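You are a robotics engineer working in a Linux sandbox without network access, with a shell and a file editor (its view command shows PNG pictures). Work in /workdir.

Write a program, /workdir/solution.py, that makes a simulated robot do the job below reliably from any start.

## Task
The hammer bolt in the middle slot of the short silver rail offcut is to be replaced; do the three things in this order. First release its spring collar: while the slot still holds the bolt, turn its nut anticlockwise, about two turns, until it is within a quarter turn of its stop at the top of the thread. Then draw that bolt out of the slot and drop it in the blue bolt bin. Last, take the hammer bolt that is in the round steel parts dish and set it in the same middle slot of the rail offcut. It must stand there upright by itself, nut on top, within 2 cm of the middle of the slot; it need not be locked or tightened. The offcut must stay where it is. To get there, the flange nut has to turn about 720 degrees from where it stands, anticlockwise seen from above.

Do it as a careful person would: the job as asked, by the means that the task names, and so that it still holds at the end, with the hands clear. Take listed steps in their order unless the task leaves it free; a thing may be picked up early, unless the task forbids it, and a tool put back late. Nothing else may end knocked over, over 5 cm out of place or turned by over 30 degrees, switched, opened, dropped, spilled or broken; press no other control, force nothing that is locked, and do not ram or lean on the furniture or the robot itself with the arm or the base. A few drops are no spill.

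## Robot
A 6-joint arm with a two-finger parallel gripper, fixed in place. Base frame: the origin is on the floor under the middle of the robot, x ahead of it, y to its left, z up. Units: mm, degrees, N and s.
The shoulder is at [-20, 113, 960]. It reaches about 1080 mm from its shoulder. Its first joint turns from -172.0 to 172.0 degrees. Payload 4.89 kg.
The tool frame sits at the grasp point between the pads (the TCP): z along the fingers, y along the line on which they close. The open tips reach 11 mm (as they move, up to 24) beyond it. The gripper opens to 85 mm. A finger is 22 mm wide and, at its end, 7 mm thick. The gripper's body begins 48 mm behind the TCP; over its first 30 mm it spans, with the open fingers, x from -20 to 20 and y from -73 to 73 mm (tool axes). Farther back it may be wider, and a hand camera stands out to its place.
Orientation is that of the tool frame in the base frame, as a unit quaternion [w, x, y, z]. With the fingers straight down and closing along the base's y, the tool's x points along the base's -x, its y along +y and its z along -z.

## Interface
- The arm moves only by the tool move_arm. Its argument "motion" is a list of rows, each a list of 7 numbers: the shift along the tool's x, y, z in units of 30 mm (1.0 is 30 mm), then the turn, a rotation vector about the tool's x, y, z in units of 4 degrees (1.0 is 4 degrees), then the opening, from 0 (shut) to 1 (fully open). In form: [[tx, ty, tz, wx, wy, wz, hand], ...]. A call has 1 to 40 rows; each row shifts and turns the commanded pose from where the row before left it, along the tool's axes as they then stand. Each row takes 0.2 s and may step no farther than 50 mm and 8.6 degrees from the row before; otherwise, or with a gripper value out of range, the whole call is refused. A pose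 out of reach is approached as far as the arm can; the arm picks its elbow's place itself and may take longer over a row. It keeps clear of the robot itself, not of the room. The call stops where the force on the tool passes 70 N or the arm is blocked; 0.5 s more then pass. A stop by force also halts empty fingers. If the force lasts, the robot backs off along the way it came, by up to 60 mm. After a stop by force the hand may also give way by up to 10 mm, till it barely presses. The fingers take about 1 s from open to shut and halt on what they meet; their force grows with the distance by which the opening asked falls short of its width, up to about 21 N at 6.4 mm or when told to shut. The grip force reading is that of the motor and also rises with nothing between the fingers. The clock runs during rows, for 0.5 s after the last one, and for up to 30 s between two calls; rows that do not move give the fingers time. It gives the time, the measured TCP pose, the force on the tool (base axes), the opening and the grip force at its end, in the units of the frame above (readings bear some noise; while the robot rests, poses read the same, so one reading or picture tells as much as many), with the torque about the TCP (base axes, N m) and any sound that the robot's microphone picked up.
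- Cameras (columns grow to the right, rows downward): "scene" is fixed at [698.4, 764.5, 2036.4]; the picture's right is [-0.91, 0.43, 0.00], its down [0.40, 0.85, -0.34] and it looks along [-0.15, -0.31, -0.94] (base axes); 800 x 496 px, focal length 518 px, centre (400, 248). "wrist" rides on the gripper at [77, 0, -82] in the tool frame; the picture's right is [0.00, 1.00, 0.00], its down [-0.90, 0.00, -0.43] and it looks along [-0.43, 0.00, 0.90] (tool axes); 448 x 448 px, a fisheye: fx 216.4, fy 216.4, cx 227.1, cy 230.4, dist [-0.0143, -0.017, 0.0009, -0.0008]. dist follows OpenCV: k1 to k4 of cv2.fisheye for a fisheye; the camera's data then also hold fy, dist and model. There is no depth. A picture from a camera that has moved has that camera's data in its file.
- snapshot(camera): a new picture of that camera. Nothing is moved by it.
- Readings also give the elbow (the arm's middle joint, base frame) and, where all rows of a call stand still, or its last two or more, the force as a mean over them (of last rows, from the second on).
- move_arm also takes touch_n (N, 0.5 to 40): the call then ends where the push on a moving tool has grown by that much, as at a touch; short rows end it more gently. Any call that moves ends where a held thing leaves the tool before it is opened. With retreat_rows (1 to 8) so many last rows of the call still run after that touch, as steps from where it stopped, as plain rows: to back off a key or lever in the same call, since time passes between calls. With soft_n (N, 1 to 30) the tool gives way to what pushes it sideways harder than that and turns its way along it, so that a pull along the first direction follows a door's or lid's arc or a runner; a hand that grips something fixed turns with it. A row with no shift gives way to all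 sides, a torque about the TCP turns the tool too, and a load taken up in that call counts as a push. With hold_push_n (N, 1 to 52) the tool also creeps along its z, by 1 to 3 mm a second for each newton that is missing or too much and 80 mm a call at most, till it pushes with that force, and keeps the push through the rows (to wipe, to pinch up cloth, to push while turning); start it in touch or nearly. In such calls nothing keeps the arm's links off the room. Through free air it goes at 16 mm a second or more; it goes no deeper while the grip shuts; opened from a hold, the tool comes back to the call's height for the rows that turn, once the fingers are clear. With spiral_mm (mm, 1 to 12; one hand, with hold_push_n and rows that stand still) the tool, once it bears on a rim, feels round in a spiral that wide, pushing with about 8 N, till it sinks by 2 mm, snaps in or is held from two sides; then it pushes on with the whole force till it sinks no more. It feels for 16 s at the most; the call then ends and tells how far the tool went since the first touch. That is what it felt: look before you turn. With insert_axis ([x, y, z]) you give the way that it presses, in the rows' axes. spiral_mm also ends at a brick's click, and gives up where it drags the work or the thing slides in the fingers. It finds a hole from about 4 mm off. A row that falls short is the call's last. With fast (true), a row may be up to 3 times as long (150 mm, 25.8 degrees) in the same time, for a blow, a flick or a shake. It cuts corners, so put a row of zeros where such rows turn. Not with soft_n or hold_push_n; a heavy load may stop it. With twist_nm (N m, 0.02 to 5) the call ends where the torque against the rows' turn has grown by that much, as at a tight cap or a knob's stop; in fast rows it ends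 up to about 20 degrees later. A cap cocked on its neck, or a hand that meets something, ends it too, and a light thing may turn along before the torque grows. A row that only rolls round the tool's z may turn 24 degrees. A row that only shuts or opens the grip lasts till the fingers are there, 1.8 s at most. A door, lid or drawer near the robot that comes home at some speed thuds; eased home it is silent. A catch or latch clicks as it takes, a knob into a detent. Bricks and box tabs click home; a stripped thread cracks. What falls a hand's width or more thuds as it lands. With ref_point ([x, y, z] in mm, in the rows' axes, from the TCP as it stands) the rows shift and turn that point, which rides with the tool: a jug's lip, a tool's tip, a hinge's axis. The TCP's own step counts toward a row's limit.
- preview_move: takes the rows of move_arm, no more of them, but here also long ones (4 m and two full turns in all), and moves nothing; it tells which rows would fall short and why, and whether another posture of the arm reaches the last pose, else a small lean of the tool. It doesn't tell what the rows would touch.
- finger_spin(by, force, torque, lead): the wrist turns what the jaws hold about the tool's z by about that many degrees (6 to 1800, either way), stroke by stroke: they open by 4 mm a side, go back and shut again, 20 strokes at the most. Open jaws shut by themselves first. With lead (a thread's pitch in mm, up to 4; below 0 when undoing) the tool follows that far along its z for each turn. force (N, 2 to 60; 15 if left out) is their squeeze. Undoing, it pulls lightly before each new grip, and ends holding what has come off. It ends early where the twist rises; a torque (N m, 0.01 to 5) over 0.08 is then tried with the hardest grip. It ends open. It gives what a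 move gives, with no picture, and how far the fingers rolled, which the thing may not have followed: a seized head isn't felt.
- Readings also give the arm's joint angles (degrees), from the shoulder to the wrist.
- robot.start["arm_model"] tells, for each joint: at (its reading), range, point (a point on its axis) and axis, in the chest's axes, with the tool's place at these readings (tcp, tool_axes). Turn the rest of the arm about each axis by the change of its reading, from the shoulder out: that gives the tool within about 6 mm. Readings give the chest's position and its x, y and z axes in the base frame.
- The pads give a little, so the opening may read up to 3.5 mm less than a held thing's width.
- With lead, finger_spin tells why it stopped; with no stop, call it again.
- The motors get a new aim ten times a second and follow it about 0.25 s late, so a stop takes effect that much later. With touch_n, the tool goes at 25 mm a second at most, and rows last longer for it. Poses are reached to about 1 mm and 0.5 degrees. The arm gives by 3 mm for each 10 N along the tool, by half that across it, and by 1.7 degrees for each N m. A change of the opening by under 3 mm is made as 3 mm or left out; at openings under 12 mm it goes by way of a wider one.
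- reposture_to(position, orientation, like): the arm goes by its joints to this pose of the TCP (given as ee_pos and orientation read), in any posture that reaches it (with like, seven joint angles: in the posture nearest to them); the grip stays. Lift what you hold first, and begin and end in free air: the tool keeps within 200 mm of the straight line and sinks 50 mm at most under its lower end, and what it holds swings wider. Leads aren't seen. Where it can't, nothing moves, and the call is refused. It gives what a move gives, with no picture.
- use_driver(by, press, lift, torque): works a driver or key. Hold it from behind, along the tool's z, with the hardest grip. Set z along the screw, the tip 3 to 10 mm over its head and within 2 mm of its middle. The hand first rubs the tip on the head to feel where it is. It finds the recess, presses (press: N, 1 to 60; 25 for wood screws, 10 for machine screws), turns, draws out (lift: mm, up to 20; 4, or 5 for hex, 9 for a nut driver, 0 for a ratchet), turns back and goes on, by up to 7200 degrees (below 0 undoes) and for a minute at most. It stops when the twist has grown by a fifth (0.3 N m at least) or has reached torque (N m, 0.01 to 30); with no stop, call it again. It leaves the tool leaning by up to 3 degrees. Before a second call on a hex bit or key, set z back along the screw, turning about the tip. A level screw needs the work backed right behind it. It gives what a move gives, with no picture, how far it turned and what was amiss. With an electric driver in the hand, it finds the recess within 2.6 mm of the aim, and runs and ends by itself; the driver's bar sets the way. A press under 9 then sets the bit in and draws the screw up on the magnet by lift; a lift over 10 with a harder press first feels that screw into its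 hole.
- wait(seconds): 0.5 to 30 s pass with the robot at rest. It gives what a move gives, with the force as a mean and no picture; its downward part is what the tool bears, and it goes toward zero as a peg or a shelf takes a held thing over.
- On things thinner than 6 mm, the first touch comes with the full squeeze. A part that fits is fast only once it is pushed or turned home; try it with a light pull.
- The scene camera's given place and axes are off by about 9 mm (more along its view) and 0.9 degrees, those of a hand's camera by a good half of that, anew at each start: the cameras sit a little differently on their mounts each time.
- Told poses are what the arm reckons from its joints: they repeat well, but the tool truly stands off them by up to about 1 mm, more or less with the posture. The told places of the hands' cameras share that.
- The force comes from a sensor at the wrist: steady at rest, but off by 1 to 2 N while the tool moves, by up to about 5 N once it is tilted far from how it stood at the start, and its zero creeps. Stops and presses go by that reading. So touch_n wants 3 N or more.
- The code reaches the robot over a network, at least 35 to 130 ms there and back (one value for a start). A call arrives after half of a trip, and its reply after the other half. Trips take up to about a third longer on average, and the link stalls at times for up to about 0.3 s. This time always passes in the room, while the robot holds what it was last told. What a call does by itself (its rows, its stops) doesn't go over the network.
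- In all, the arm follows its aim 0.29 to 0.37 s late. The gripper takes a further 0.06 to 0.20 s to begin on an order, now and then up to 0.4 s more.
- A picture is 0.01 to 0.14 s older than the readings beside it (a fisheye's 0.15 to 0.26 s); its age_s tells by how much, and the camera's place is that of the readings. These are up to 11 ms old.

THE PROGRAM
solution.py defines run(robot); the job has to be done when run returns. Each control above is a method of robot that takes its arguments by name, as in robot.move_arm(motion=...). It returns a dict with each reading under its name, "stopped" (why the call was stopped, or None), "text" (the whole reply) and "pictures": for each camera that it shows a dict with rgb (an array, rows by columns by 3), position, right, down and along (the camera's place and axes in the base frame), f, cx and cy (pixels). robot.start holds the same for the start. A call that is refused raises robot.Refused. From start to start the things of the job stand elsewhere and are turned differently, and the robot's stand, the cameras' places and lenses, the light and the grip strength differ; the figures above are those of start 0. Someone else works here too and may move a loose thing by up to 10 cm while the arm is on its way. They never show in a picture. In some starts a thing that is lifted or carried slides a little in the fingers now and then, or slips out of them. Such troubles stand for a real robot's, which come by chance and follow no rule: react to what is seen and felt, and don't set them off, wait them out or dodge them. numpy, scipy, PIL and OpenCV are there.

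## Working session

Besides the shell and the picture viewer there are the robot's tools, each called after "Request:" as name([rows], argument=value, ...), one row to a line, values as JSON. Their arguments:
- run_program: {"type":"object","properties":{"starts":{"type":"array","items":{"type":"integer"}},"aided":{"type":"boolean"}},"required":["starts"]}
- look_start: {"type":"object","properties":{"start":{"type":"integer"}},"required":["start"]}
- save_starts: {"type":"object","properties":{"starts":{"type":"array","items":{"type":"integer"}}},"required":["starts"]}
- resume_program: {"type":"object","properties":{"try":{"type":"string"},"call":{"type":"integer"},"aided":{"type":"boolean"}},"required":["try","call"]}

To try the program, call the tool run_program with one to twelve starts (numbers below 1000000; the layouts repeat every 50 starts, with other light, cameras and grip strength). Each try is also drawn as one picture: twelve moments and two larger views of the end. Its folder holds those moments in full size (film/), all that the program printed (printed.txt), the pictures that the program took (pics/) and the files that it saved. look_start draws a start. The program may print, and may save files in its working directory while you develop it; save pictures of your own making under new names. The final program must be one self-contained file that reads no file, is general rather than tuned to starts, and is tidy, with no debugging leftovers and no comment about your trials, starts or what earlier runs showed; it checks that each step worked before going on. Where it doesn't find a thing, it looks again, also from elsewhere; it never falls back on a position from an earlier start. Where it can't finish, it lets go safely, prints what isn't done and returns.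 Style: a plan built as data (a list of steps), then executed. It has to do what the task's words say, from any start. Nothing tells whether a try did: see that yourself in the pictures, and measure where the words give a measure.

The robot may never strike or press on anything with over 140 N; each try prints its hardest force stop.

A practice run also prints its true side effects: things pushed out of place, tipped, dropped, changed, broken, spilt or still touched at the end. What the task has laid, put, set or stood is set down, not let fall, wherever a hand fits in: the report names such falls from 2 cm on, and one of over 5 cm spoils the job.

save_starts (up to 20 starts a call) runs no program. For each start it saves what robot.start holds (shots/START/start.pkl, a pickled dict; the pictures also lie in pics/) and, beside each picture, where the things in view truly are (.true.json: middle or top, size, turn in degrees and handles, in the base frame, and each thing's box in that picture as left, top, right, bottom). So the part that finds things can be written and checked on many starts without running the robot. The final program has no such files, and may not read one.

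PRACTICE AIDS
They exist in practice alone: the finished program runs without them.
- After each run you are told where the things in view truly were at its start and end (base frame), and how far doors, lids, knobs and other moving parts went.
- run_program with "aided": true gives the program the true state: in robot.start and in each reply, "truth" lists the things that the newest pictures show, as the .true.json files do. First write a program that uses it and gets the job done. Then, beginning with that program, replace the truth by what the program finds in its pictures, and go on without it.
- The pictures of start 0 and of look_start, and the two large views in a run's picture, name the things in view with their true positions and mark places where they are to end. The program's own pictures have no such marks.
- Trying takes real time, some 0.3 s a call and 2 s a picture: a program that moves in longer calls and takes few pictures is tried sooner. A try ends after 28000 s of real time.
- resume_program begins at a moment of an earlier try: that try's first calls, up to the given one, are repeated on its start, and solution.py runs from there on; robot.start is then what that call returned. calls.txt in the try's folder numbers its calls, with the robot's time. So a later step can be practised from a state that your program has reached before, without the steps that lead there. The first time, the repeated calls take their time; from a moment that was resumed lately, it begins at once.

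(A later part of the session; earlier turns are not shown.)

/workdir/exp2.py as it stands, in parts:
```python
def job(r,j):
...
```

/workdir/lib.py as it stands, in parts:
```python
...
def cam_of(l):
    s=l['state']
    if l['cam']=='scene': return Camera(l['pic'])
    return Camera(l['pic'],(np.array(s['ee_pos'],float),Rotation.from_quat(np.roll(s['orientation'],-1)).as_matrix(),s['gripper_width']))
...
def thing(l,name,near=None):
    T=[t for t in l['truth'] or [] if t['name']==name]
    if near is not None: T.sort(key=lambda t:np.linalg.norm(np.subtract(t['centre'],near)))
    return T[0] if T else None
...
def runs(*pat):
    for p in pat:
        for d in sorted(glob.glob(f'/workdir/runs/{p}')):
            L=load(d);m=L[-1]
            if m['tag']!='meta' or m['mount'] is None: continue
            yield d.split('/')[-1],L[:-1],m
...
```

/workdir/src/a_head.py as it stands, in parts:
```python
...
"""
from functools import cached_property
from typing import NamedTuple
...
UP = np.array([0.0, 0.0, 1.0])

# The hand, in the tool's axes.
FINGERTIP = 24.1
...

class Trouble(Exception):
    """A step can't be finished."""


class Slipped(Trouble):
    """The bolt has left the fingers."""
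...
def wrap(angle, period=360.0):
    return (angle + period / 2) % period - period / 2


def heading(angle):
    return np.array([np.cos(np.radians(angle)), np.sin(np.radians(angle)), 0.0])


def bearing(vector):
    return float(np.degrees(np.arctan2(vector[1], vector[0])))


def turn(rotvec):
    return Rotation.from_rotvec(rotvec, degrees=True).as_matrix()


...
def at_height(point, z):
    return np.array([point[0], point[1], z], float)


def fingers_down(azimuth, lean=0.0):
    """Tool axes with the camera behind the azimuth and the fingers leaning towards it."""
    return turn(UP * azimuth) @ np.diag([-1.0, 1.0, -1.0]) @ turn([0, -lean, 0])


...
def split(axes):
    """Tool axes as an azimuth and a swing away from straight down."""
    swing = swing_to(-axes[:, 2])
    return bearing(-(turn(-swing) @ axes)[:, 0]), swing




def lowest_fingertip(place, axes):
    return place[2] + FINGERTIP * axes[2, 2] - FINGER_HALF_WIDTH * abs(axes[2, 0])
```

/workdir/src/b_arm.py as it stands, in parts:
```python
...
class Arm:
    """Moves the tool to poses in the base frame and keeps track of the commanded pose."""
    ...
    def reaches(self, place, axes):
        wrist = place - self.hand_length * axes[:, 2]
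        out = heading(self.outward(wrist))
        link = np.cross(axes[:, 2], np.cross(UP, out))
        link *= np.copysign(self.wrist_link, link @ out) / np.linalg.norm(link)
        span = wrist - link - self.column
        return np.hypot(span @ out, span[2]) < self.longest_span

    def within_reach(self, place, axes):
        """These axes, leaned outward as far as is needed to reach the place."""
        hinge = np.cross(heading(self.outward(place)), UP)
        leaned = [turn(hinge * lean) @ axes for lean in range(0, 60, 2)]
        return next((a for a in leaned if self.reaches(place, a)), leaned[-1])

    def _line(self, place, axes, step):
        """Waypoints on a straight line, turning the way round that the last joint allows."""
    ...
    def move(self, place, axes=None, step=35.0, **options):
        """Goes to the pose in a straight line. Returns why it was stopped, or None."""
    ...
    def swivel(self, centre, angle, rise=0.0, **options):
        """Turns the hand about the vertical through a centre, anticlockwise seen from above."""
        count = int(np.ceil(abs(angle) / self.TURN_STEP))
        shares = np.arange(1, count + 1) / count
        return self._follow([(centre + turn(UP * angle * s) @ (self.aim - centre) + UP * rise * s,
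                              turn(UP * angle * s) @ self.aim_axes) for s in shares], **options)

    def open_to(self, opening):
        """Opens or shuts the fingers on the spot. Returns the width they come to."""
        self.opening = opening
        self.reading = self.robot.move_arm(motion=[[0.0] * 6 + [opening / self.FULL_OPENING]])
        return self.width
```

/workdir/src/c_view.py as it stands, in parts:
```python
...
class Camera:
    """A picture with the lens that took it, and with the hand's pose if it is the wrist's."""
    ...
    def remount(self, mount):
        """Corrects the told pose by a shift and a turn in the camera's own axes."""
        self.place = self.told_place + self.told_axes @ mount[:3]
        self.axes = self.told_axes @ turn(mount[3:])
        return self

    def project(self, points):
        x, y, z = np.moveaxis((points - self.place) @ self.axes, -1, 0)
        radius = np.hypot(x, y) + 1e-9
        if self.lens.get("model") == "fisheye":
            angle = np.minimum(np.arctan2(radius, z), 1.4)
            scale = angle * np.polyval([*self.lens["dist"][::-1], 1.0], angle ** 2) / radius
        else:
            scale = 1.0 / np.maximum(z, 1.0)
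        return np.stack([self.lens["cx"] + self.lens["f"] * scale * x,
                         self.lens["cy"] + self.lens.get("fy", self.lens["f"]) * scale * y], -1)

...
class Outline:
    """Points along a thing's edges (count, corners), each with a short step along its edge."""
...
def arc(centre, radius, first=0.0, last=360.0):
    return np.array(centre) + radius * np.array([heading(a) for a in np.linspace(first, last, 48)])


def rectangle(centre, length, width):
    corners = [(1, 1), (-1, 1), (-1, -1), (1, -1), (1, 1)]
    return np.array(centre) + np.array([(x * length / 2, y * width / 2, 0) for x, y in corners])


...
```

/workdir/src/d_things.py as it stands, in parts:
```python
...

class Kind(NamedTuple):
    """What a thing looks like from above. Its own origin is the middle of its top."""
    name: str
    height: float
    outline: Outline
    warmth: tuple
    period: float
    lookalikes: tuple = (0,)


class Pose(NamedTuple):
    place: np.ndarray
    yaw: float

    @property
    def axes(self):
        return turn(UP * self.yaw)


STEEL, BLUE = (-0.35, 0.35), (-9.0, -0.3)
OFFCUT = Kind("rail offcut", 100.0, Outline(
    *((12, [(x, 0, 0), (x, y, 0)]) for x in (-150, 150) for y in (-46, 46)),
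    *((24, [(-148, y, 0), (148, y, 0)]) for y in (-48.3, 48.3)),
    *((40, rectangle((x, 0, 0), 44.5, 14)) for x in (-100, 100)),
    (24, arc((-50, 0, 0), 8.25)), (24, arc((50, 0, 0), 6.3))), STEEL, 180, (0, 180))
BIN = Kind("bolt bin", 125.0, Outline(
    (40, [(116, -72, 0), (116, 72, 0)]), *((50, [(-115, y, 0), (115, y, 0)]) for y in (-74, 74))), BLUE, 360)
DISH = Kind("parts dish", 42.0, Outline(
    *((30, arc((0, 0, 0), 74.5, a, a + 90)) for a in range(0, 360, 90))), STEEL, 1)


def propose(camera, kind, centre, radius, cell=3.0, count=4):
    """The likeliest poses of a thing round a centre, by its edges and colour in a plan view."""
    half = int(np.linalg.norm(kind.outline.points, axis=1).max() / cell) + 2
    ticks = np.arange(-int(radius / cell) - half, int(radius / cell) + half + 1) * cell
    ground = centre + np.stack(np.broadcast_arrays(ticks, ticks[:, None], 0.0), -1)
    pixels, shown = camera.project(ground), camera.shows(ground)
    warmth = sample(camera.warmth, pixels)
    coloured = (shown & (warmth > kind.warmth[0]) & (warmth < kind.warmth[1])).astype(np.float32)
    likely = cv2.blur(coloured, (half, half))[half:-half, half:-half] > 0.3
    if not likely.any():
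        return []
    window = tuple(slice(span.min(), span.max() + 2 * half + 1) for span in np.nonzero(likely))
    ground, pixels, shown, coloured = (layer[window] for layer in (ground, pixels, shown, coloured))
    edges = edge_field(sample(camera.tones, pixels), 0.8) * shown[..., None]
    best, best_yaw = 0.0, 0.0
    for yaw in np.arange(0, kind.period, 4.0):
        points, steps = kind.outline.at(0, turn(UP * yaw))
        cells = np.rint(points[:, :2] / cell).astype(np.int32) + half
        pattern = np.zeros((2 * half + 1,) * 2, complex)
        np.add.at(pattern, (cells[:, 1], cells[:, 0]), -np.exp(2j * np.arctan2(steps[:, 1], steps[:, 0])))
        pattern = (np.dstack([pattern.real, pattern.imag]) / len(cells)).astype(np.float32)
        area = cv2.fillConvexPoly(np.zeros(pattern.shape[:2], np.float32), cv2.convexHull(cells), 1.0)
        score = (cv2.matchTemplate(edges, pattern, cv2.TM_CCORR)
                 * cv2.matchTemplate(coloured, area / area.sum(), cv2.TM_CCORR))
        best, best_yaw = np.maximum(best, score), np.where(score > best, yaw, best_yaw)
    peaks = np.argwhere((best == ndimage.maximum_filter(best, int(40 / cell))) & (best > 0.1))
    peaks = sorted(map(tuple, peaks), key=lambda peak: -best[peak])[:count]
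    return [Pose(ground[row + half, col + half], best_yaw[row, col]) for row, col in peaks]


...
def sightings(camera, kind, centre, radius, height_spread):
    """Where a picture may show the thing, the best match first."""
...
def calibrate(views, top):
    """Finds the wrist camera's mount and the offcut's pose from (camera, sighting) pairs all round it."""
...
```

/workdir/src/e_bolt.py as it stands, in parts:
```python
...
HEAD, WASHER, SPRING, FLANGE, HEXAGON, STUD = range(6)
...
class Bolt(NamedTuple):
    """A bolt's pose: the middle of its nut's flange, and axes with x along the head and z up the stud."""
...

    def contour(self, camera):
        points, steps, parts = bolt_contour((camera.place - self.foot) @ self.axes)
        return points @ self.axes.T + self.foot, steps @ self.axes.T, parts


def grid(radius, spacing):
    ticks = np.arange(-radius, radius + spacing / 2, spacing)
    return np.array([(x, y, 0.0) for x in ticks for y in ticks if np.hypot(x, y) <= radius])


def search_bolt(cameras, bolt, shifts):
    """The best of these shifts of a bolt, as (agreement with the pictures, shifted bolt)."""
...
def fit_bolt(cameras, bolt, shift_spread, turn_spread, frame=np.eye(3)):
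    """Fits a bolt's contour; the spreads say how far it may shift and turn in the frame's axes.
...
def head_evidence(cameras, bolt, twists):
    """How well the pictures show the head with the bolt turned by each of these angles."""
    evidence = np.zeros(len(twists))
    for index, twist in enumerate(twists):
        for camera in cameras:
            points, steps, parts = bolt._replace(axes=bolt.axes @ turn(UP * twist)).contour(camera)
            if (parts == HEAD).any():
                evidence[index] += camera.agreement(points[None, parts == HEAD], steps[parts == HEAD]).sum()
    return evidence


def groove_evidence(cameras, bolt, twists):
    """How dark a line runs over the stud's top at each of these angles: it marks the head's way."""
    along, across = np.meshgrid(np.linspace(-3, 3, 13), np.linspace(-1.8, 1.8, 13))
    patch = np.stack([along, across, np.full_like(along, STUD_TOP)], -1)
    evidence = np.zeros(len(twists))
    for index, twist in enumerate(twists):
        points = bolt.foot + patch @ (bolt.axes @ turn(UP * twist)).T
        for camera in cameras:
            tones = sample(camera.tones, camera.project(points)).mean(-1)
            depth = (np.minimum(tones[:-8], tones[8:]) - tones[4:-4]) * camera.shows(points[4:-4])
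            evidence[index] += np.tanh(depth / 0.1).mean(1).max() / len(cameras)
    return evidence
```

View /workdir/v/m.png

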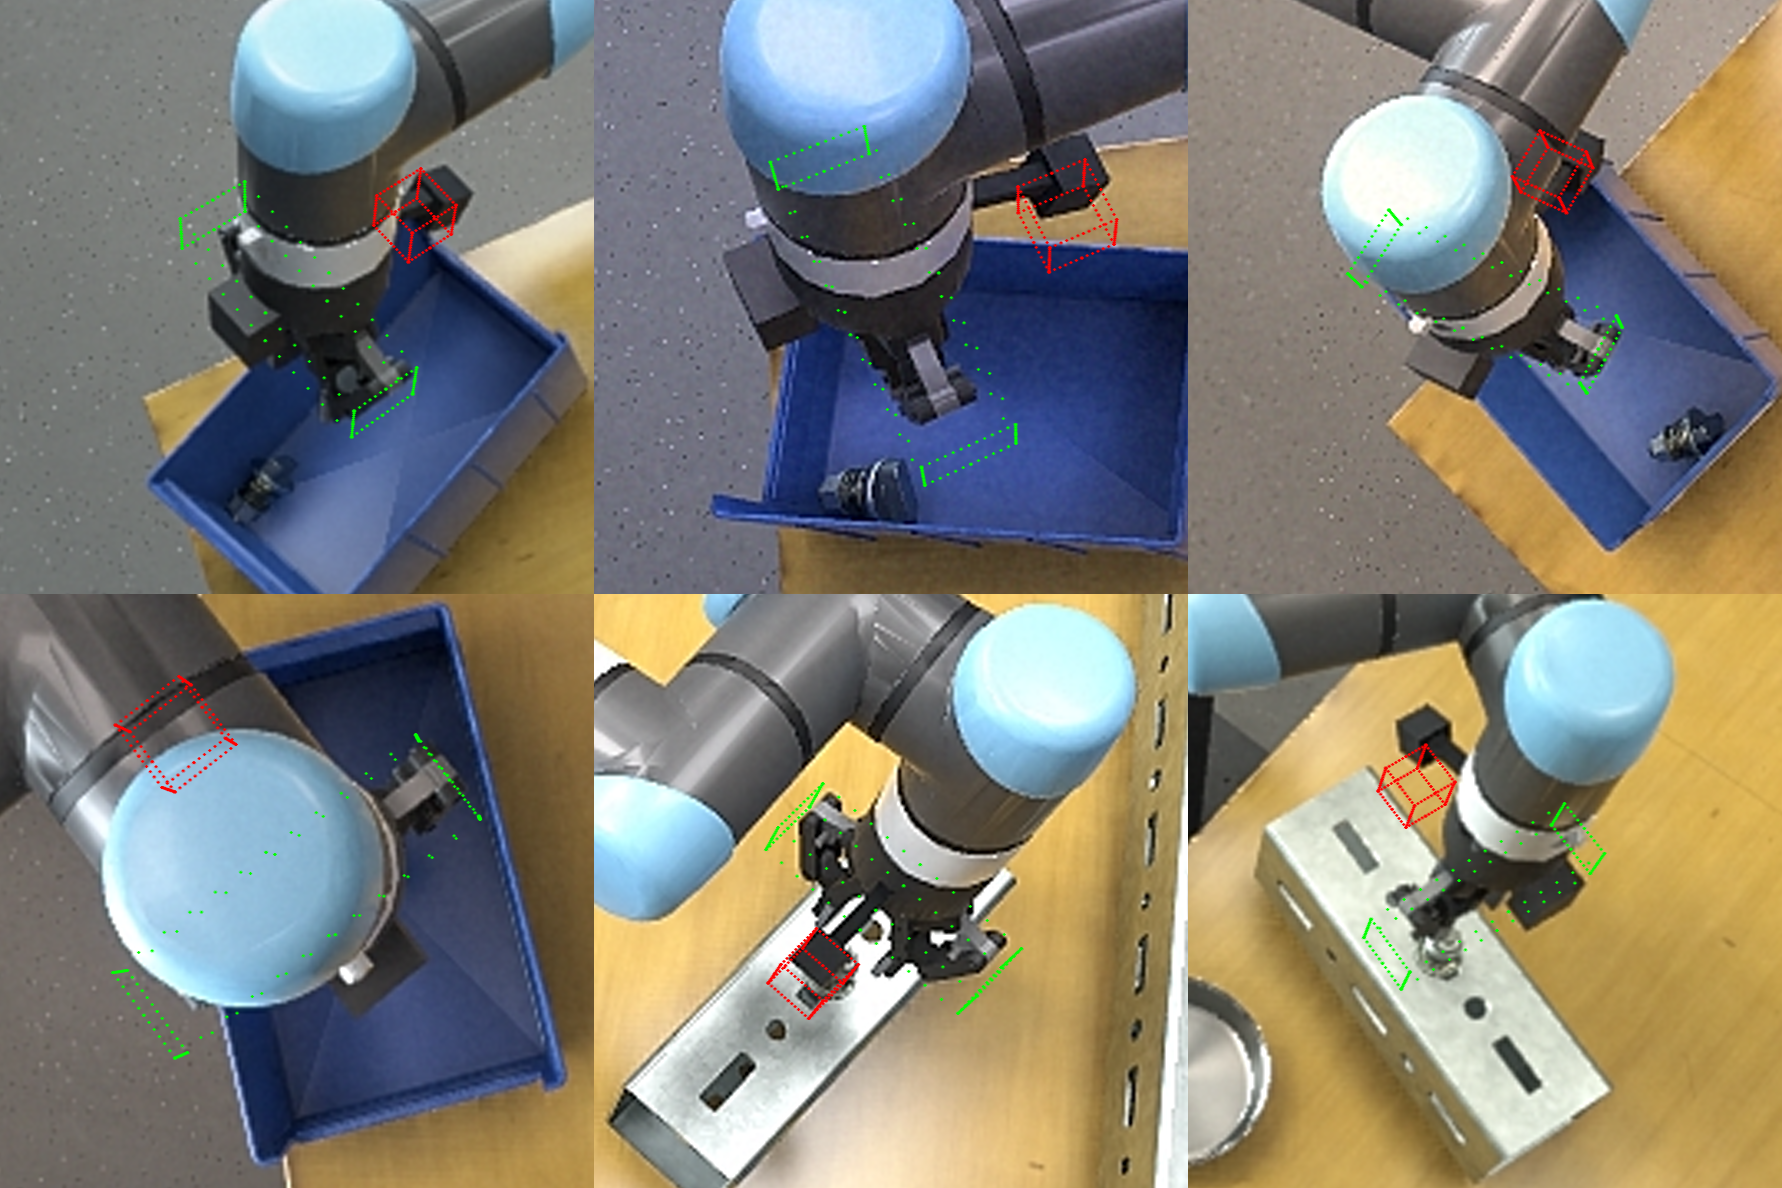

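```bash
cd /workdir && python - <<'EOF'
s=open('src/a_head.py').read()
i=s.index('# The hand, in');j=s.index('class Trouble')
s=s[:i]+'''# The hand.
FINGERTIP = 24.1            # how far the shut fingers reach past the TCP
FINGER_HALF_WIDTH = 11.0
FLANGE_DEPTH = 11.0         # how far past the TCP a bolt's flange is held
WORK_OPENING = 46.0
LOST_HOLD = "left the tool"

# The bolt, from its foot up.
FLANGE_HEIGHT = 35.0        # with the nut at its stop
STUD_TOP = 51.7
SEAT_DEPTH = 11.0           # how far the foot lies under the rail's top when the washer rests on it
FLANGE_WIDTH = 25.5
FLATS_WIDTH = 18.0
PITCH = 1.75
NUT_TRAVEL = 720.0          # to the stop, roughly

# The bench.
USUAL_BENCH_HEIGHT = 850.0  # only a first guess: the height is felt
TRAVEL_HEIGHT = 205.0       # over the bench
REACH = 1120.0
HOVER_RADIUS = 880.0

# Pictures.
FAINT_EDGE = 0.05           # change of log brightness per pixel
UNSEEN_SUPPORT = 0.4
GOOD_MATCH = 0.48
BOLT_MATCH = 0.29


'''+s[j:]
s+='''

def grip_pose(point, azimuth, lean, depth):
    """The tool's pose with the point on its axis, this far past the TCP."""
    axes = fingers_down(azimuth, lean)
    return point - depth * axes[:, 2], axes


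def hand_points(opening):
    """Corners of the fingers, knuckles, palm, camera and wrist, in the tool's axes."""
    half = opening / 2
    sections = [(-11, 11, half + 7, FINGERTIP), (-11, 11, half + 12, 5), (-12, 12, half + 18, -14),
                (-16, 16, half + 32, -28), (-20, 20, 58 + 0.35 * half, -48), (-38, 38, 58 + 0.35 * half, -78),
                (62, 95, 15, -74), (-70, 100, 22, -105), (-50, 50, 50, -150), (-70, 70, 70, -210)]
    return np.array([(x, y, z) for back, front, side, z in sections
                     for x in np.linspace(back, front, 3) for y in np.linspace(-side, side, 5)])
'''
open('src/a_head.py','w').write(s)

s=open('src/d_things.py').read()
i=s.index('class Kind');j=s.index('def propose')
s=s[:i]+'''class Kind(NamedTuple):
    """A thing's shape and look. Its own origin is the middle of its top."""
    name: str
    size: tuple             # length, width, height
    rounding: float         # radius of its corners seen from above
    floor: float            # height over the bench of the face that a bolt would rest on
    outline: Outline
    warmth: tuple           # range of log(red / blue)
    period: float           # of the yaws to search
    lookalikes: tuple = (0,)

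    @property
    def height(self):
        return self.size[2]

    def beside(self, pose, points):
        """How far the points lie outside the thing seen from above (negative: inside)."""
        over = abs((points - pose.place) @ pose.axes)[..., :2] - np.array(self.size[:2]) / 2 + self.rounding
        return np.linalg.norm(np.maximum(over, 0), axis=-1) + np.minimum(over.max(-1), 0) - self.rounding


class Pose(NamedTuple):
    place: np.ndarray
    yaw: float

    @property
    def axes(self):
        return turn(UP * self.yaw)


STEEL, BLUE = (-0.35, 0.35), (-9.0, -0.3)
OFFCUT = Kind("rail offcut", (300, 100, 100), 0, 100, Outline(
    *((12, [(x, 0, 0), (x, y, 0)]) for x in (-150, 150) for y in (-46, 46)),
    *((24, [(-148, y, 0), (148, y, 0)]) for y in (-48.3, 48.3)),
    *((40, rectangle((x, 0, 0), 44.5, 14)) for x in (-100, 100)),
    (24, arc((-50, 0, 0), 8.25)), (24, arc((50, 0, 0), 6.3))), STEEL, 180, (0, 180))
BIN = Kind("bolt bin", (235, 150, 125), 0, 4, Outline(
    (40, [(116, -72, 0), (116, 72, 0)]), *((50, [(-115, y, 0), (115, y, 0)]) for y in (-74, 74))), BLUE, 360)
DISH = Kind("parts dish", (150, 150, 42), 75, 14, Outline(
    *((30, arc((0, 0, 0), 74.5, a, a + 90)) for a in range(0, 360, 90))), STEEL, 1)
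KINDS = (OFFCUT, BIN, DISH)


'''+s[j:]
open('src/d_things.py','w').write(s)
EOF
cat > src/f_cell.py <<'EOF'


# ---------------------------------------------------------------- looking and moving about the bench

class Workplace:
    """What has been learnt about the bench so far, and the ways to look at it and move over it."""

    def __init__(self, robot):
        self.robot = robot
        self.arm = Arm(robot)
        self.bench = USUAL_BENCH_HEIGHT
        self.mount = None
        self.seen = {}

    def clearance(self, place, axes, opening):
        """How far the hand would stay from the things whose places are known."""
        points, gaps = place + hand_points(opening) @ axes.T, [np.inf]
        for kind in KINDS:
            if kind.name in self.seen:
                pose = self.seen[kind.name]
                beside = kind.beside(pose, points)
                if kind.floor < kind.height and kind.beside(pose, place + FINGERTIP * axes[:, 2]) < 0:
                    beside = -beside - 8
                gaps.append(np.maximum(beside, points[:, 2] - self.bench - kind.height).min())
        return min(gaps)

    def go(self, place, axes=None, step=35.0):
        """A move through free air, in which only losing the bolt is no surprise."""
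        stopped = self.feel(place, axes, step)
        if stopped:
            raise Trouble(f"the hand met something ({stopped})")

    def feel(self, place, axes=None, step=2.0, **options):
        """A move that may be stopped. Returns why it was, or None."""
        stopped = self.arm.move(place, axes, step, **options)
        if stopped and LOST_HOLD in stopped:
            raise Slipped("the bolt slipped out of the fingers")
        return stopped

    def travel(self, place, axes=None):
        """Goes to a pose, crossing over everything on the bench if it is far off."""
        arm, safe = self.arm, self.bench + TRAVEL_HEIGHT
        axes = arm.within_reach(place, fingers_down(arm.outward(place))) if axes is None else axes
        on_the_way = arm.line(place, axes, 15.0)[:-1]
        if (np.linalg.norm((place - arm.aim)[:2]) > 100
                or any(self.clearance(*pose, arm.opening) < 5 for pose in on_the_way)):
            for stop, wanted in ((arm.aim, arm.aim_axes), (place, axes)):
                if stop[2] < safe - 1:
                    self.go(at_height(stop, safe), arm.within_reach(at_height(stop, safe), wanted))
        self.go(place, axes)

    def hover(self, place):
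        """Goes over the place, or as near to it as the arm gets with little lean."""
        offset = (place - self.arm.column) * [1, 1, 0]
        self.travel(place - offset * max(0.0, 1 - HOVER_RADIUS / np.linalg.norm(offset)))

    def look(self, name="wrist"):
        picture = self.robot.snapshot(camera=name)["pictures"][name]
        if name != "wrist":
            return Camera(picture)
        camera = Camera(picture, (self.arm.place, self.arm.axes, self.arm.width))
        return camera if self.mount is None else camera.remount(self.mount)

    def spot(self, camera, kind, centre, radius):
        """The poses at which the picture shows a thing of this kind, the best match first."""
        calibrated = camera.hand is not None and self.mount is not None
        poses = []
        for match, pose in sightings(camera, kind, at_height(centre, self.bench + kind.height), radius,
                                     1.0 if calibrated else 9.0):
            if match > GOOD_MATCH and all(np.linalg.norm(pose.place - p.place) > 60 for p in poses):
                poses.append(pose)
        return poses

    def clues(self, kind):
        """Places worth a close look: where the thing was last, then what other viewpoints suggest."""
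        if kind.name in self.seen:
            yield self.seen[kind.name].place
        ahead = bearing(self.arm.place - self.arm.column)
        for side in (None, 0, 40, -40, 80, -80):
            if side is not None:
                self.travel(at_height(self.arm.column + 520 * heading(ahead + side), self.bench + 400))
            for camera in (self.look("scene"), self.look()):
                yield from (pose.place for pose in self.spot(camera, kind, self.arm.column, REACH)[:2])

    def find(self, kind):
        """Hovers over the thing and measures it from there."""
        for clue in self.clues(kind):
            for _ in range(2):
                self.hover(at_height(clue, self.bench + max(kind.height + 160, 230)))
                poses = self.spot(self.look(), kind, clue, 150)
                if not poses:
                    break
                self.seen[kind.name] = poses[0]
                if np.linalg.norm((poses[0].place - clue)[:2]) < 45:
                    return poses[0]
                clue = poses[0].place
        raise Trouble(f"the {kind.name} is nowhere to be seen")

    def look_round(self, foot):
        """Three slanting pictures from just above a bolt that may stand here."""
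        arm, cameras = self.arm, []
        arm.opening = 70.0
        for side in (-60, 0, 60):
            place, axes = grip_pose(foot + UP * 70, arm.outward(foot) + side, 20, FINGERTIP)
            while self.clearance(place, arm.within_reach(place, axes), arm.opening) < 8:
                place = place + UP * 5
            self.travel(place, arm.within_reach(place, axes))
            cameras.append(self.look())
        return cameras

    def standing_bolt(self, foot, radius, heights=(0.0,)):
        """Measures a bolt that stands upright near this foot point. Returns None if there is none."""
        for _ in range(2):
            cameras = self.look_round(foot)
            shifts = np.vstack([grid(radius, 1.5) + UP * height for height in heights])
            match, bolt = search_bolt(cameras, Bolt(foot + UP * FLANGE_HEIGHT, np.eye(3)), shifts)
            if match < BOLT_MATCH:
                return None
            if np.linalg.norm((bolt.foot - foot)[:2]) < 12:
                break
            foot = at_height(bolt.foot, foot[2])
        bolt, _ = fit_bolt(cameras, bolt, [1.5] * 3, [0.3, 0.3, 0.01])
        twists = np.arange(0, 180, 3)
        bolt = bolt.twisted(twists[np.argmax(groove_evidence(cameras, bolt, twists))])
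        return fit_bolt(cameras, bolt, [1.5] * 3, [0.5, 0.5, 3])[0]
EOF
cat > src/g_job.py <<'EOF'


# ---------------------------------------------------------------- the job

class Job(Workplace):
    """The steps of the job."""

    def __init__(self, robot):
        super().__init__(robot)
        self.old_bolt = None
        self.held = None        # the bolt in the fingers, in the tool's axes

    @property
    def offcut(self):
        return self.seen[OFFCUT.name]

    # ---- getting ready

    def survey_bench(self):
        camera = Camera(self.robot.start["pictures"]["scene"])
        for kind in KINDS:
            for pose in self.spot(camera, kind, self.arm.column, REACH)[:1]:
                self.seen[kind.name] = pose
        self.find(OFFCUT)

    def feel_offcut_height(self):
        """Touches the offcut's bare top lightly, which fixes the height of everything else."""
        arm = self.arm
        spots = [self.offcut.place + self.offcut.axes @ [x, y, 0] for x in (-75, 75) for y in (-20, 20)]
        spot = min(spots, key=lambda s: np.linalg.norm(s - arm.column))
        place = at_height(spot, self.bench + OFFCUT.height + FINGERTIP + 35)
        arm.opening = 0.0
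        self.travel(place)
        if not self.feel(place - UP * 65, touch_n=4):
            raise Trouble("the offcut's top wasn't felt")
        self.bench = lowest_fingertip(arm.place, arm.axes) - OFFCUT.height
        self.go(arm.aim + UP * 60)

    def measure_offcut(self):
        """Views the offcut from all round, for its pose, its bolt and the wrist camera's true mount."""
        arm, top = self.arm, self.bench + OFFCUT.height
        arm.opening = arm.FULL_OPENING
        for aside in (0, 25, -25):
            self.mount, views = None, []
            centre = (self.find(OFFCUT) if aside else self.offcut).place
            for side, rise in ((0, 150), (-115, 82), (0, 82), (115, 82)):
                place = at_height(centre, top + rise)
                self.travel(place, arm.within_reach(place, fingers_down(arm.outward(place) + side + aside)))
                camera = self.look()
                views += [(camera, pose) for pose in self.spot(camera, OFFCUT, centre, 40)[:1]]
            if len(views) < 4:
                continue
            match, self.mount, self.seen[OFFCUT.name] = calibrate(views, top)
            cameras = [camera.remount(self.mount) for camera, _ in views[1:]]
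            flange = self.offcut.place + UP * (FLANGE_HEIGHT - SEAT_DEPTH - PITCH * NUT_TRAVEL / 360)
            bolt_match, bolt = search_bolt(cameras, Bolt(flange, self.offcut.axes), grid(12, 0.5))
            if match > GOOD_MATCH and bolt_match > 0.7 * BOLT_MATCH:
                self.old_bolt = bolt
                return
        raise Trouble("the offcut and its bolt couldn't be measured")

    # ---- the old bolt

    def least_lean(self, point, azimuths, depth):
        """The least lean with which the hand gets to a grip and 30 mm above it, or None."""
        return next((lean for lean in range(0, 42, 2) if all(
            self.arm.reaches(*grip_pose(point + UP * 30, azimuth, lean, depth)) for azimuth in azimuths)), None)

    def release_collar(self):
        """Turns the nut by its flats, stroke by stroke, until its stop is felt."""
        arm, flange = self.arm, self.old_bolt.flange
        outward = arm.outward(flange)
        lean = self.least_lean(flange + UP * 5, (outward - 30, outward + 30), FINGERTIP)
        if lean is None:
            raise Trouble("the nut is out of reach")
        first, last = (outward - 30, outward + 30) if lean else (outward - 60, outward + 60)
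        flats, turned, stops, misgrips = self.offcut.yaw, 0.0, 0, 0
        arm.opening = 36.0
        while turned < 1.4 * NUT_TRAVEL and misgrips < 6:
            azimuth = first + (flats - first + 5) % 60 - 5
            tips = flange + UP * (3.2 + 9 * np.tan(np.radians(lean)) + PITCH * turned / 360)
            place, axes = grip_pose(tips, azimuth, lean, FINGERTIP)
            if arm.aim[2] > place[2] + 10:
                self.travel(place + UP * 28, axes)
                self.descend(place)
            else:
                self.go(place, axes)
            width = arm.open_to(0.0)
            if width < FLATS_WIDTH - 3.5:
                raise Trouble("the fingers missed the nut")
            if width > FLATS_WIDTH + 1.0:
                flats, misgrips = flats + 17, misgrips + 1
                flange = flange + UP * (width > FLANGE_WIDTH - 3)
                arm.open_to(36.0)
                continue
            stopped = arm.swivel(flange, last - azimuth, PITCH * (last - azimuth) / 360, twist_nm=0.12)
            stroke = wrap(split(arm.axes)[0] - azimuth)
            arm.open_to(36.0)
            flats, turned = azimuth + stroke, turned + stroke
            stops = (stops + 1 if stroke < 25 else 1) if stopped else 0
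            if stops >= (1 if abs(turned - NUT_TRAVEL) < 45 else 2):
                self.old_bolt = self.old_bolt._replace(flange=flange + UP * PITCH * turned / 360)
                return
        raise Trouble("the nut's stop wasn't felt")

    def descend(self, place):
        if self.feel(place, step=4.0, touch_n=6):
            self.go(self.arm.aim + UP * 30)
            raise Trouble("the open fingers met something")

    def draw_out_old_bolt(self):
        """Takes the bolt by its flange and lifts it, easing its head through the slot."""
        arm, flange = self.arm, self.old_bolt.flange
        outward = arm.outward(flange)
        place, axes = grip_pose(flange, outward, self.least_lean(flange, [outward], FLANGE_DEPTH), FLANGE_DEPTH)
        arm.open_to(WORK_OPENING)
        self.go(at_height(place, arm.aim[2]), axes)
        self.descend(place)
        if abs(arm.open_to(0.0) - FLANGE_WIDTH) > 3:
            raise Trouble("the fingers missed the old bolt's flange")
        for side, twist in ((0, 0), (0, -3), (0.8, -3), (-0.8, -3), (0, -7), (1.5, 0), (-1.5, 0), (0, 4)):
            start = place + side * self.offcut.axes[:, 1]
            self.go(start, turn(UP * twist) @ axes)
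            if not self.feel(start + UP * 28, step=3.0, touch_n=10):
                return self.check_hold()
        raise Trouble("the old bolt doesn't come out of the slot")

    def check_hold(self):
        if self.arm.width < 6:
            raise Slipped("the bolt slipped out of the fingers")

    def drop_in_bin(self):
        """Lets the bolt go inside the bin, as low down as the hand safely gets."""
        arm, pose, choices = self.arm, self.find(BIN), []
        for offset in itertools.product((-30, 0, 20, 50), (-20, 0, 20), [0]):
            for height in range(75, 200, 5):
                place = at_height(pose.place + pose.axes @ offset, self.bench + height)
                axes = arm.within_reach(place + UP * 40, fingers_down(arm.outward(place)))
                if self.clearance(place, axes, WORK_OPENING) > 10:
                    choices.append((height + 0.2 * np.linalg.norm(np.subtract(offset, (20, 0, 0))), place, axes))
                    break
        if not choices:
            raise Trouble("the hand doesn't get into the bin")
        _, place, axes = min(choices, key=lambda choice: choice[0])
        above = at_height(place, self.bench + TRAVEL_HEIGHT)
        self.travel(above, arm.within_reach(above, axes))
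        self.check_hold()
        self.feel(place, axes, step=5.0, touch_n=6)
        arm.open_to(WORK_OPENING)
        self.go(above, arm.within_reach(above, axes))

    # ---- the new bolt

    def insertion_grip(self):
        """The lean, and the head's twist in the fingers, with which the slot is best reached."""
        flange = self.offcut.place + UP * FLANGE_HEIGHT
        outward, grips = self.arm.outward(flange), []
        for twist in range(-40, 41, 5):
            azimuth = outward + wrap(self.offcut.yaw - twist - outward, 180)
            lean = self.least_lean(flange - UP * 15, (azimuth - 5, azimuth + 5), FLANGE_DEPTH)
            if lean is not None:
                grips.append((lean + 0.7 * abs(twist), lean, twist))
        if not grips:
            raise Trouble("the slot is out of reach")
        return min(grips)[1:]

    def take_standing(self, bolt):
        """Grips a standing bolt by its flange, with its head lying the way that the slot needs."""
        arm, (lean, twist) = self.arm, self.insertion_grip()
        outward = arm.outward(bolt.flange)
        azimuth = outward + wrap(bearing(bolt.axes[:, 0]) - twist - outward, 180)
        poses = [grip_pose(bolt.flange, azimuth + half_turn, lean, FLANGE_DEPTH) for half_turn in (0, 180)
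                 if abs(wrap(azimuth + half_turn - outward)) < 160]
        place, axes = max(poses, key=lambda p: min(self.clearance(*p, WORK_OPENING), 10) - 99 * (not arm.reaches(*p)))
        arm.opening = WORK_OPENING
        self.travel(place + UP * 40, axes)
        self.descend(place)
        if abs(arm.open_to(0.0) - FLANGE_WIDTH) > 3:
            raise Trouble("the fingers missed the new bolt's flange")
        self.held = Bolt(UP * FLANGE_DEPTH, axes.T @ turn(UP * (split(axes)[0] + twist)))
        self.go(place + UP * 20, step=8.0)
        self.check_hold()

    def take_new_bolt(self):
        dish = self.find(DISH)
        bolt = self.standing_bolt(at_height(dish.place, self.bench + DISH.floor), 45)
        if bolt is None:
            raise Trouble("no bolt stands in the dish")
        self.take_standing(bolt)

    def pose_for(self, foot, yaw):
        """The tool's pose that stands the held bolt on this foot point, its head along the yaw."""
        poses = []
        for half_turn in (0, 180):
            axes = turn(UP * (yaw + half_turn)) @ self.held.axes.T
            poses.append((foot - axes @ self.held.foot, axes))
        return min(poses, key=lambda pose: abs(wrap(split(pose[1])[0] - self.arm.outward(foot))))

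    def measure_held(self):
        """Sees how the bolt sits in the fingers now, against the bench and against the offcut's top."""
        arm, offcut, cameras = self.arm, self.offcut, []
        across = offcut.axes[:, 1] * np.sign(offcut.axes[:, 1] @ (arm.column - offcut.place))
        for side in (90, 28):
            place, axes = self.pose_for(offcut.place + side * across + UP * 50, offcut.yaw)
            self.travel(place, arm.within_reach(place, axes))
            self.check_hold()
            cameras.append(self.look().in_tool_axes())
        held = find_held_bolt(cameras, self.held)
        if held is None:
            raise Trouble("the bolt can't be made out in the fingers")
        self.held = held

    def set_in_slot(self):
        """Lowers the head into the slot; where it lands on the edge, lifts and tries a little aside."""
        arm = self.arm
        for tries in PECKS:
            self.check_offcut()
            self.measure_held()
            offcut = self.offcut
            for side, twist in tries:
                place, axes = self.pose_for(offcut.place + side * offcut.axes[:, 1], offcut.yaw + twist)
                if arm.aim[2] > place[2] + 20:
                    self.go(place + UP * 15, axes)
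                self.go(at_height(arm.aim, place[2] + 5), step=8.0)
                self.go(place + UP * 5, axes)
                touched = self.feel(place - UP * (SEAT_DEPTH + 4), step=1.2, touch_n=4)
                depth = offcut.place[2] - (arm.place + arm.axes @ self.held.foot)[2]
                if touched and depth > 0.6 * SEAT_DEPTH:
                    self.go(arm.aim + UP * 0.7)
                    arm.open_to(WORK_OPENING)
                    self.held = None
                    return self.go(arm.aim + UP * 40, arm.within_reach(arm.aim + UP * 40, axes), step=10.0)
            self.go(at_height(arm.aim, place[2] + 15), step=8.0)
        raise Trouble("the head doesn't find its way into the slot")

    def check_offcut(self):
        """Looks whether the offcut still stands as it was measured, and follows it if not."""
        before = self.offcut
        now = self.find(OFFCUT)
        if np.linalg.norm(now.place - before.place) < 3 and abs(wrap(now.yaw - before.yaw, 180)) < 1.5:
            self.seen[OFFCUT.name] = before
        else:
            self.seen[OFFCUT.name] = now._replace(place=at_height(now.place, before.place[2]))

    def check_new_bolt(self):
        seat = self.offcut.place - UP * SEAT_DEPTH
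        bolt = self.standing_bolt(seat, 20, np.arange(0, SEAT_DEPTH + 1, 2.0))
        if bolt is None or bolt.foot[2] > seat[2] + 4 or np.linalg.norm(bolt.foot - seat) > 15:
            raise Trouble("the new bolt isn't seated")

    def clear_hand(self):
        self.hover(at_height(self.arm.aim, self.bench + 300))


# Sideways shifts and twists to try; before each round the offcut and the held bolt are measured anew.
PECKS = [[(0, 0), (0.8, 0), (-0.8, 0), (0, 3), (0, -3)],
         [(0, 0), (0.7, 2.5), (-0.7, -2.5), (0.7, -2.5), (-0.7, 2.5), (1.6, 0), (-1.6, 0)],
         [(0, 0), (0, 5.5), (0, -5.5), (1.5, 3), (-1.5, -3), (1.5, -3), (-1.5, 3), (2.5, 0), (-2.5, 0)]]
EOF
python - <<'EOF'
s=open('/workdir/src/b_arm.py').read().replace("_line(","line(")
open('/workdir/src/b_arm.py','w').write(s)
s=open('/workdir/src/a_head.py').read().replace("from functools","import copy\nimport itertools\nfrom functools")
open('/workdir/src/a_head.py','w').write(s)
s=open('/workdir/src/c_view.py').read()
s=s.replace('''    def project(self''','''    def in_tool_axes(self):
        """The same picture, with the tool's axes taking the place of the base frame."""
        (place, axes, width), moved = self.hand, copy.copy(self)
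        moved.place, moved.axes = (self.place - place) @ axes, axes.T @ self.axes
        moved.hand = (np.zeros(3), np.eye(3), width)
        return moved

    def project(self''')
open('/workdir/src/c_view.py','w').write(s)
s=open('/workdir/src/e_bolt.py').read()
s=s.replace('''    def contour(self''','''    def twisted(self, angle):
        return self._replace(axes=self.axes @ turn(UP * angle))

    def contour(self''').replace("bolt._replace(axes=bolt.axes @ turn(UP * twist)).contour","bolt.twisted(twist).contour").replace("(bolt.axes @ turn(UP * twist)).T","bolt.twisted(twist).axes.T")
s+='''

def find_held_bolt(cameras, last):
    """The held bolt's pose in the tool's axes, however it has slid since it was last known, or None."""
    slides = np.array([(x, 0, z) for x in np.arange(-8, 8.1, 0.5) for z in np.arange(-3, 24.1, 0.5)])
    centred = last._replace(flange=last.flange * [1, 0, 1])
    _, bolt = max((search_bolt(cameras, centred._replace(axes=turn([0, tilt, 0]) @ last.axes), slides)
                   for tilt in (0, -8, 8)), key=lambda found: found[0])
    bolt, _ = fit_bolt(cameras, bolt, [2, 0.3, 2], [1.5, 4, 0.01])
    twists = np.arange(-60, 61, 2)
    bolt = bolt.twisted(twists[np.argmax(head_evidence(cameras, bolt, twists))])
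    for _ in range(2):
        bolt, support = fit_bolt(cameras, bolt, [1, 0.3, 1], [1, 2, 6])
    return bolt if min(support[HEAD].sum() / 30, np.mean(support[WASHER]) / 0.35) > 1 else None
'''
open('/workdir/src/e_bolt.py','w').write(s)
EOF
cat > t18.py <<'EOF'
from lib import *
for name,L,m in runs('013_*','014_*'):
    o=[]
    for i,l in enumerate(L):
        if l['tag']=='held_mid':
            V=[l]+[x for x in L[i+1:i+2] if x['tag']=='held_rail'];C=[cam_of(x).remount(m['mount']) for x in V];b=thing(V[-1],'hammer bolt',V[-1]['state']['ee_pos']);tp,ta,w=C[-1].hand
            az=split(ta)[0];tw=wrap(b['yaw']-az,180)
            t0=time.time();B=find_held_bolt([c.in_tool_axes() for c in C],Bolt(UP*11,ta.T@turn(UP*az)))
            if B is None: o.append(f'[None tw{tw:.0f}]');continue
            W=Bolt(tp+ta@B.flange,ta@B.axes);_,sup=fit_bolt([c.in_tool_axes() for c in C],B,[.01]*3,[.01]*3)
            o.append(f"[tw{tw:.0f} e{wrap(bearing(W.axes[:,0])-b['yaw'],180):.1f} ft{((W.foot-b['centre']+UP*26)@turn(UP*az)).round(1)} tilt{W.tilt:.1f} h{sup[HEAD].sum():.0f} w{sup[WASHER].mean():.2f}]")
    print(name[4:],*o,round(time.time()-t0,1))
EOF
python t18.py
```

```text
start22 [tw-6 e2.5 ft[ 0.4  0.1 -1.3] tilt0.9 h50 w0.66] [tw4 e-0.3 ft[ 0.8 -0.4 -1.4] tilt0.6 h54 w0.74] [tw-0 e0.2 ft[-0.7 -0.3 -1.5] tilt6.6 h56 w0.66] 2.0
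start23 [tw-1 e-1.0 ft[ 0.8 -0.4 -2.9] tilt0.9 h37 w0.54] [tw-18 e-1.9 ft[-0.2  0.  -0.5] tilt0.5 h33 w0.61] [None tw18] 2.1
start24 [tw4 e-3.4 ft[-0.  -0.2 -1. ] tilt0.7 h43 w0.66] [tw8 e-3.3 ft[ 1.2 -0.9 -1. ] tilt2.3 h49 w0.71] [None tw27] 1.9
start25 [None tw-2] [None tw-24] [None tw53] 1.9
start29 [tw0 e-0.6 ft[ 0.4 -0.  -1. ] tilt0.7 h51 w0.77] [tw-9 e0.1 ft[ 0.6  0.4 -0.9] tilt0.7 h42 w0.80] [tw-5 e3.4 ft[ 0.5  1.3 -0.6] tilt2.9 h55 w0.77] 2.1
start55 [tw-2 e1.0 ft[ 1.1 -1.4 -0.6] tilt0.5 h48 w0.70] [tw-3 e1.1 ft[ 1.3 -0.3 -1.6] tilt0.7 h52 w0.76] [tw9 e2.3 ft[ 1.8 -0.5 -1.6] tilt1.8 h67 w0.76] 2.2
start62 [tw-2 e0.4 ft[ 0.6  0.4 -2.4] tilt1.6 h48 w0.58] [tw-17 e55.3 ft[ 5.5 -0.9  1. ] tilt8.8 h35 w0.79] [None tw-48] 2.0
start8 [None tw-6] [None tw23] [tw-52 e-3.2 ft[ 0.4  0.9 -1.3] tilt5.1 h47 w0.67] 1.0
```

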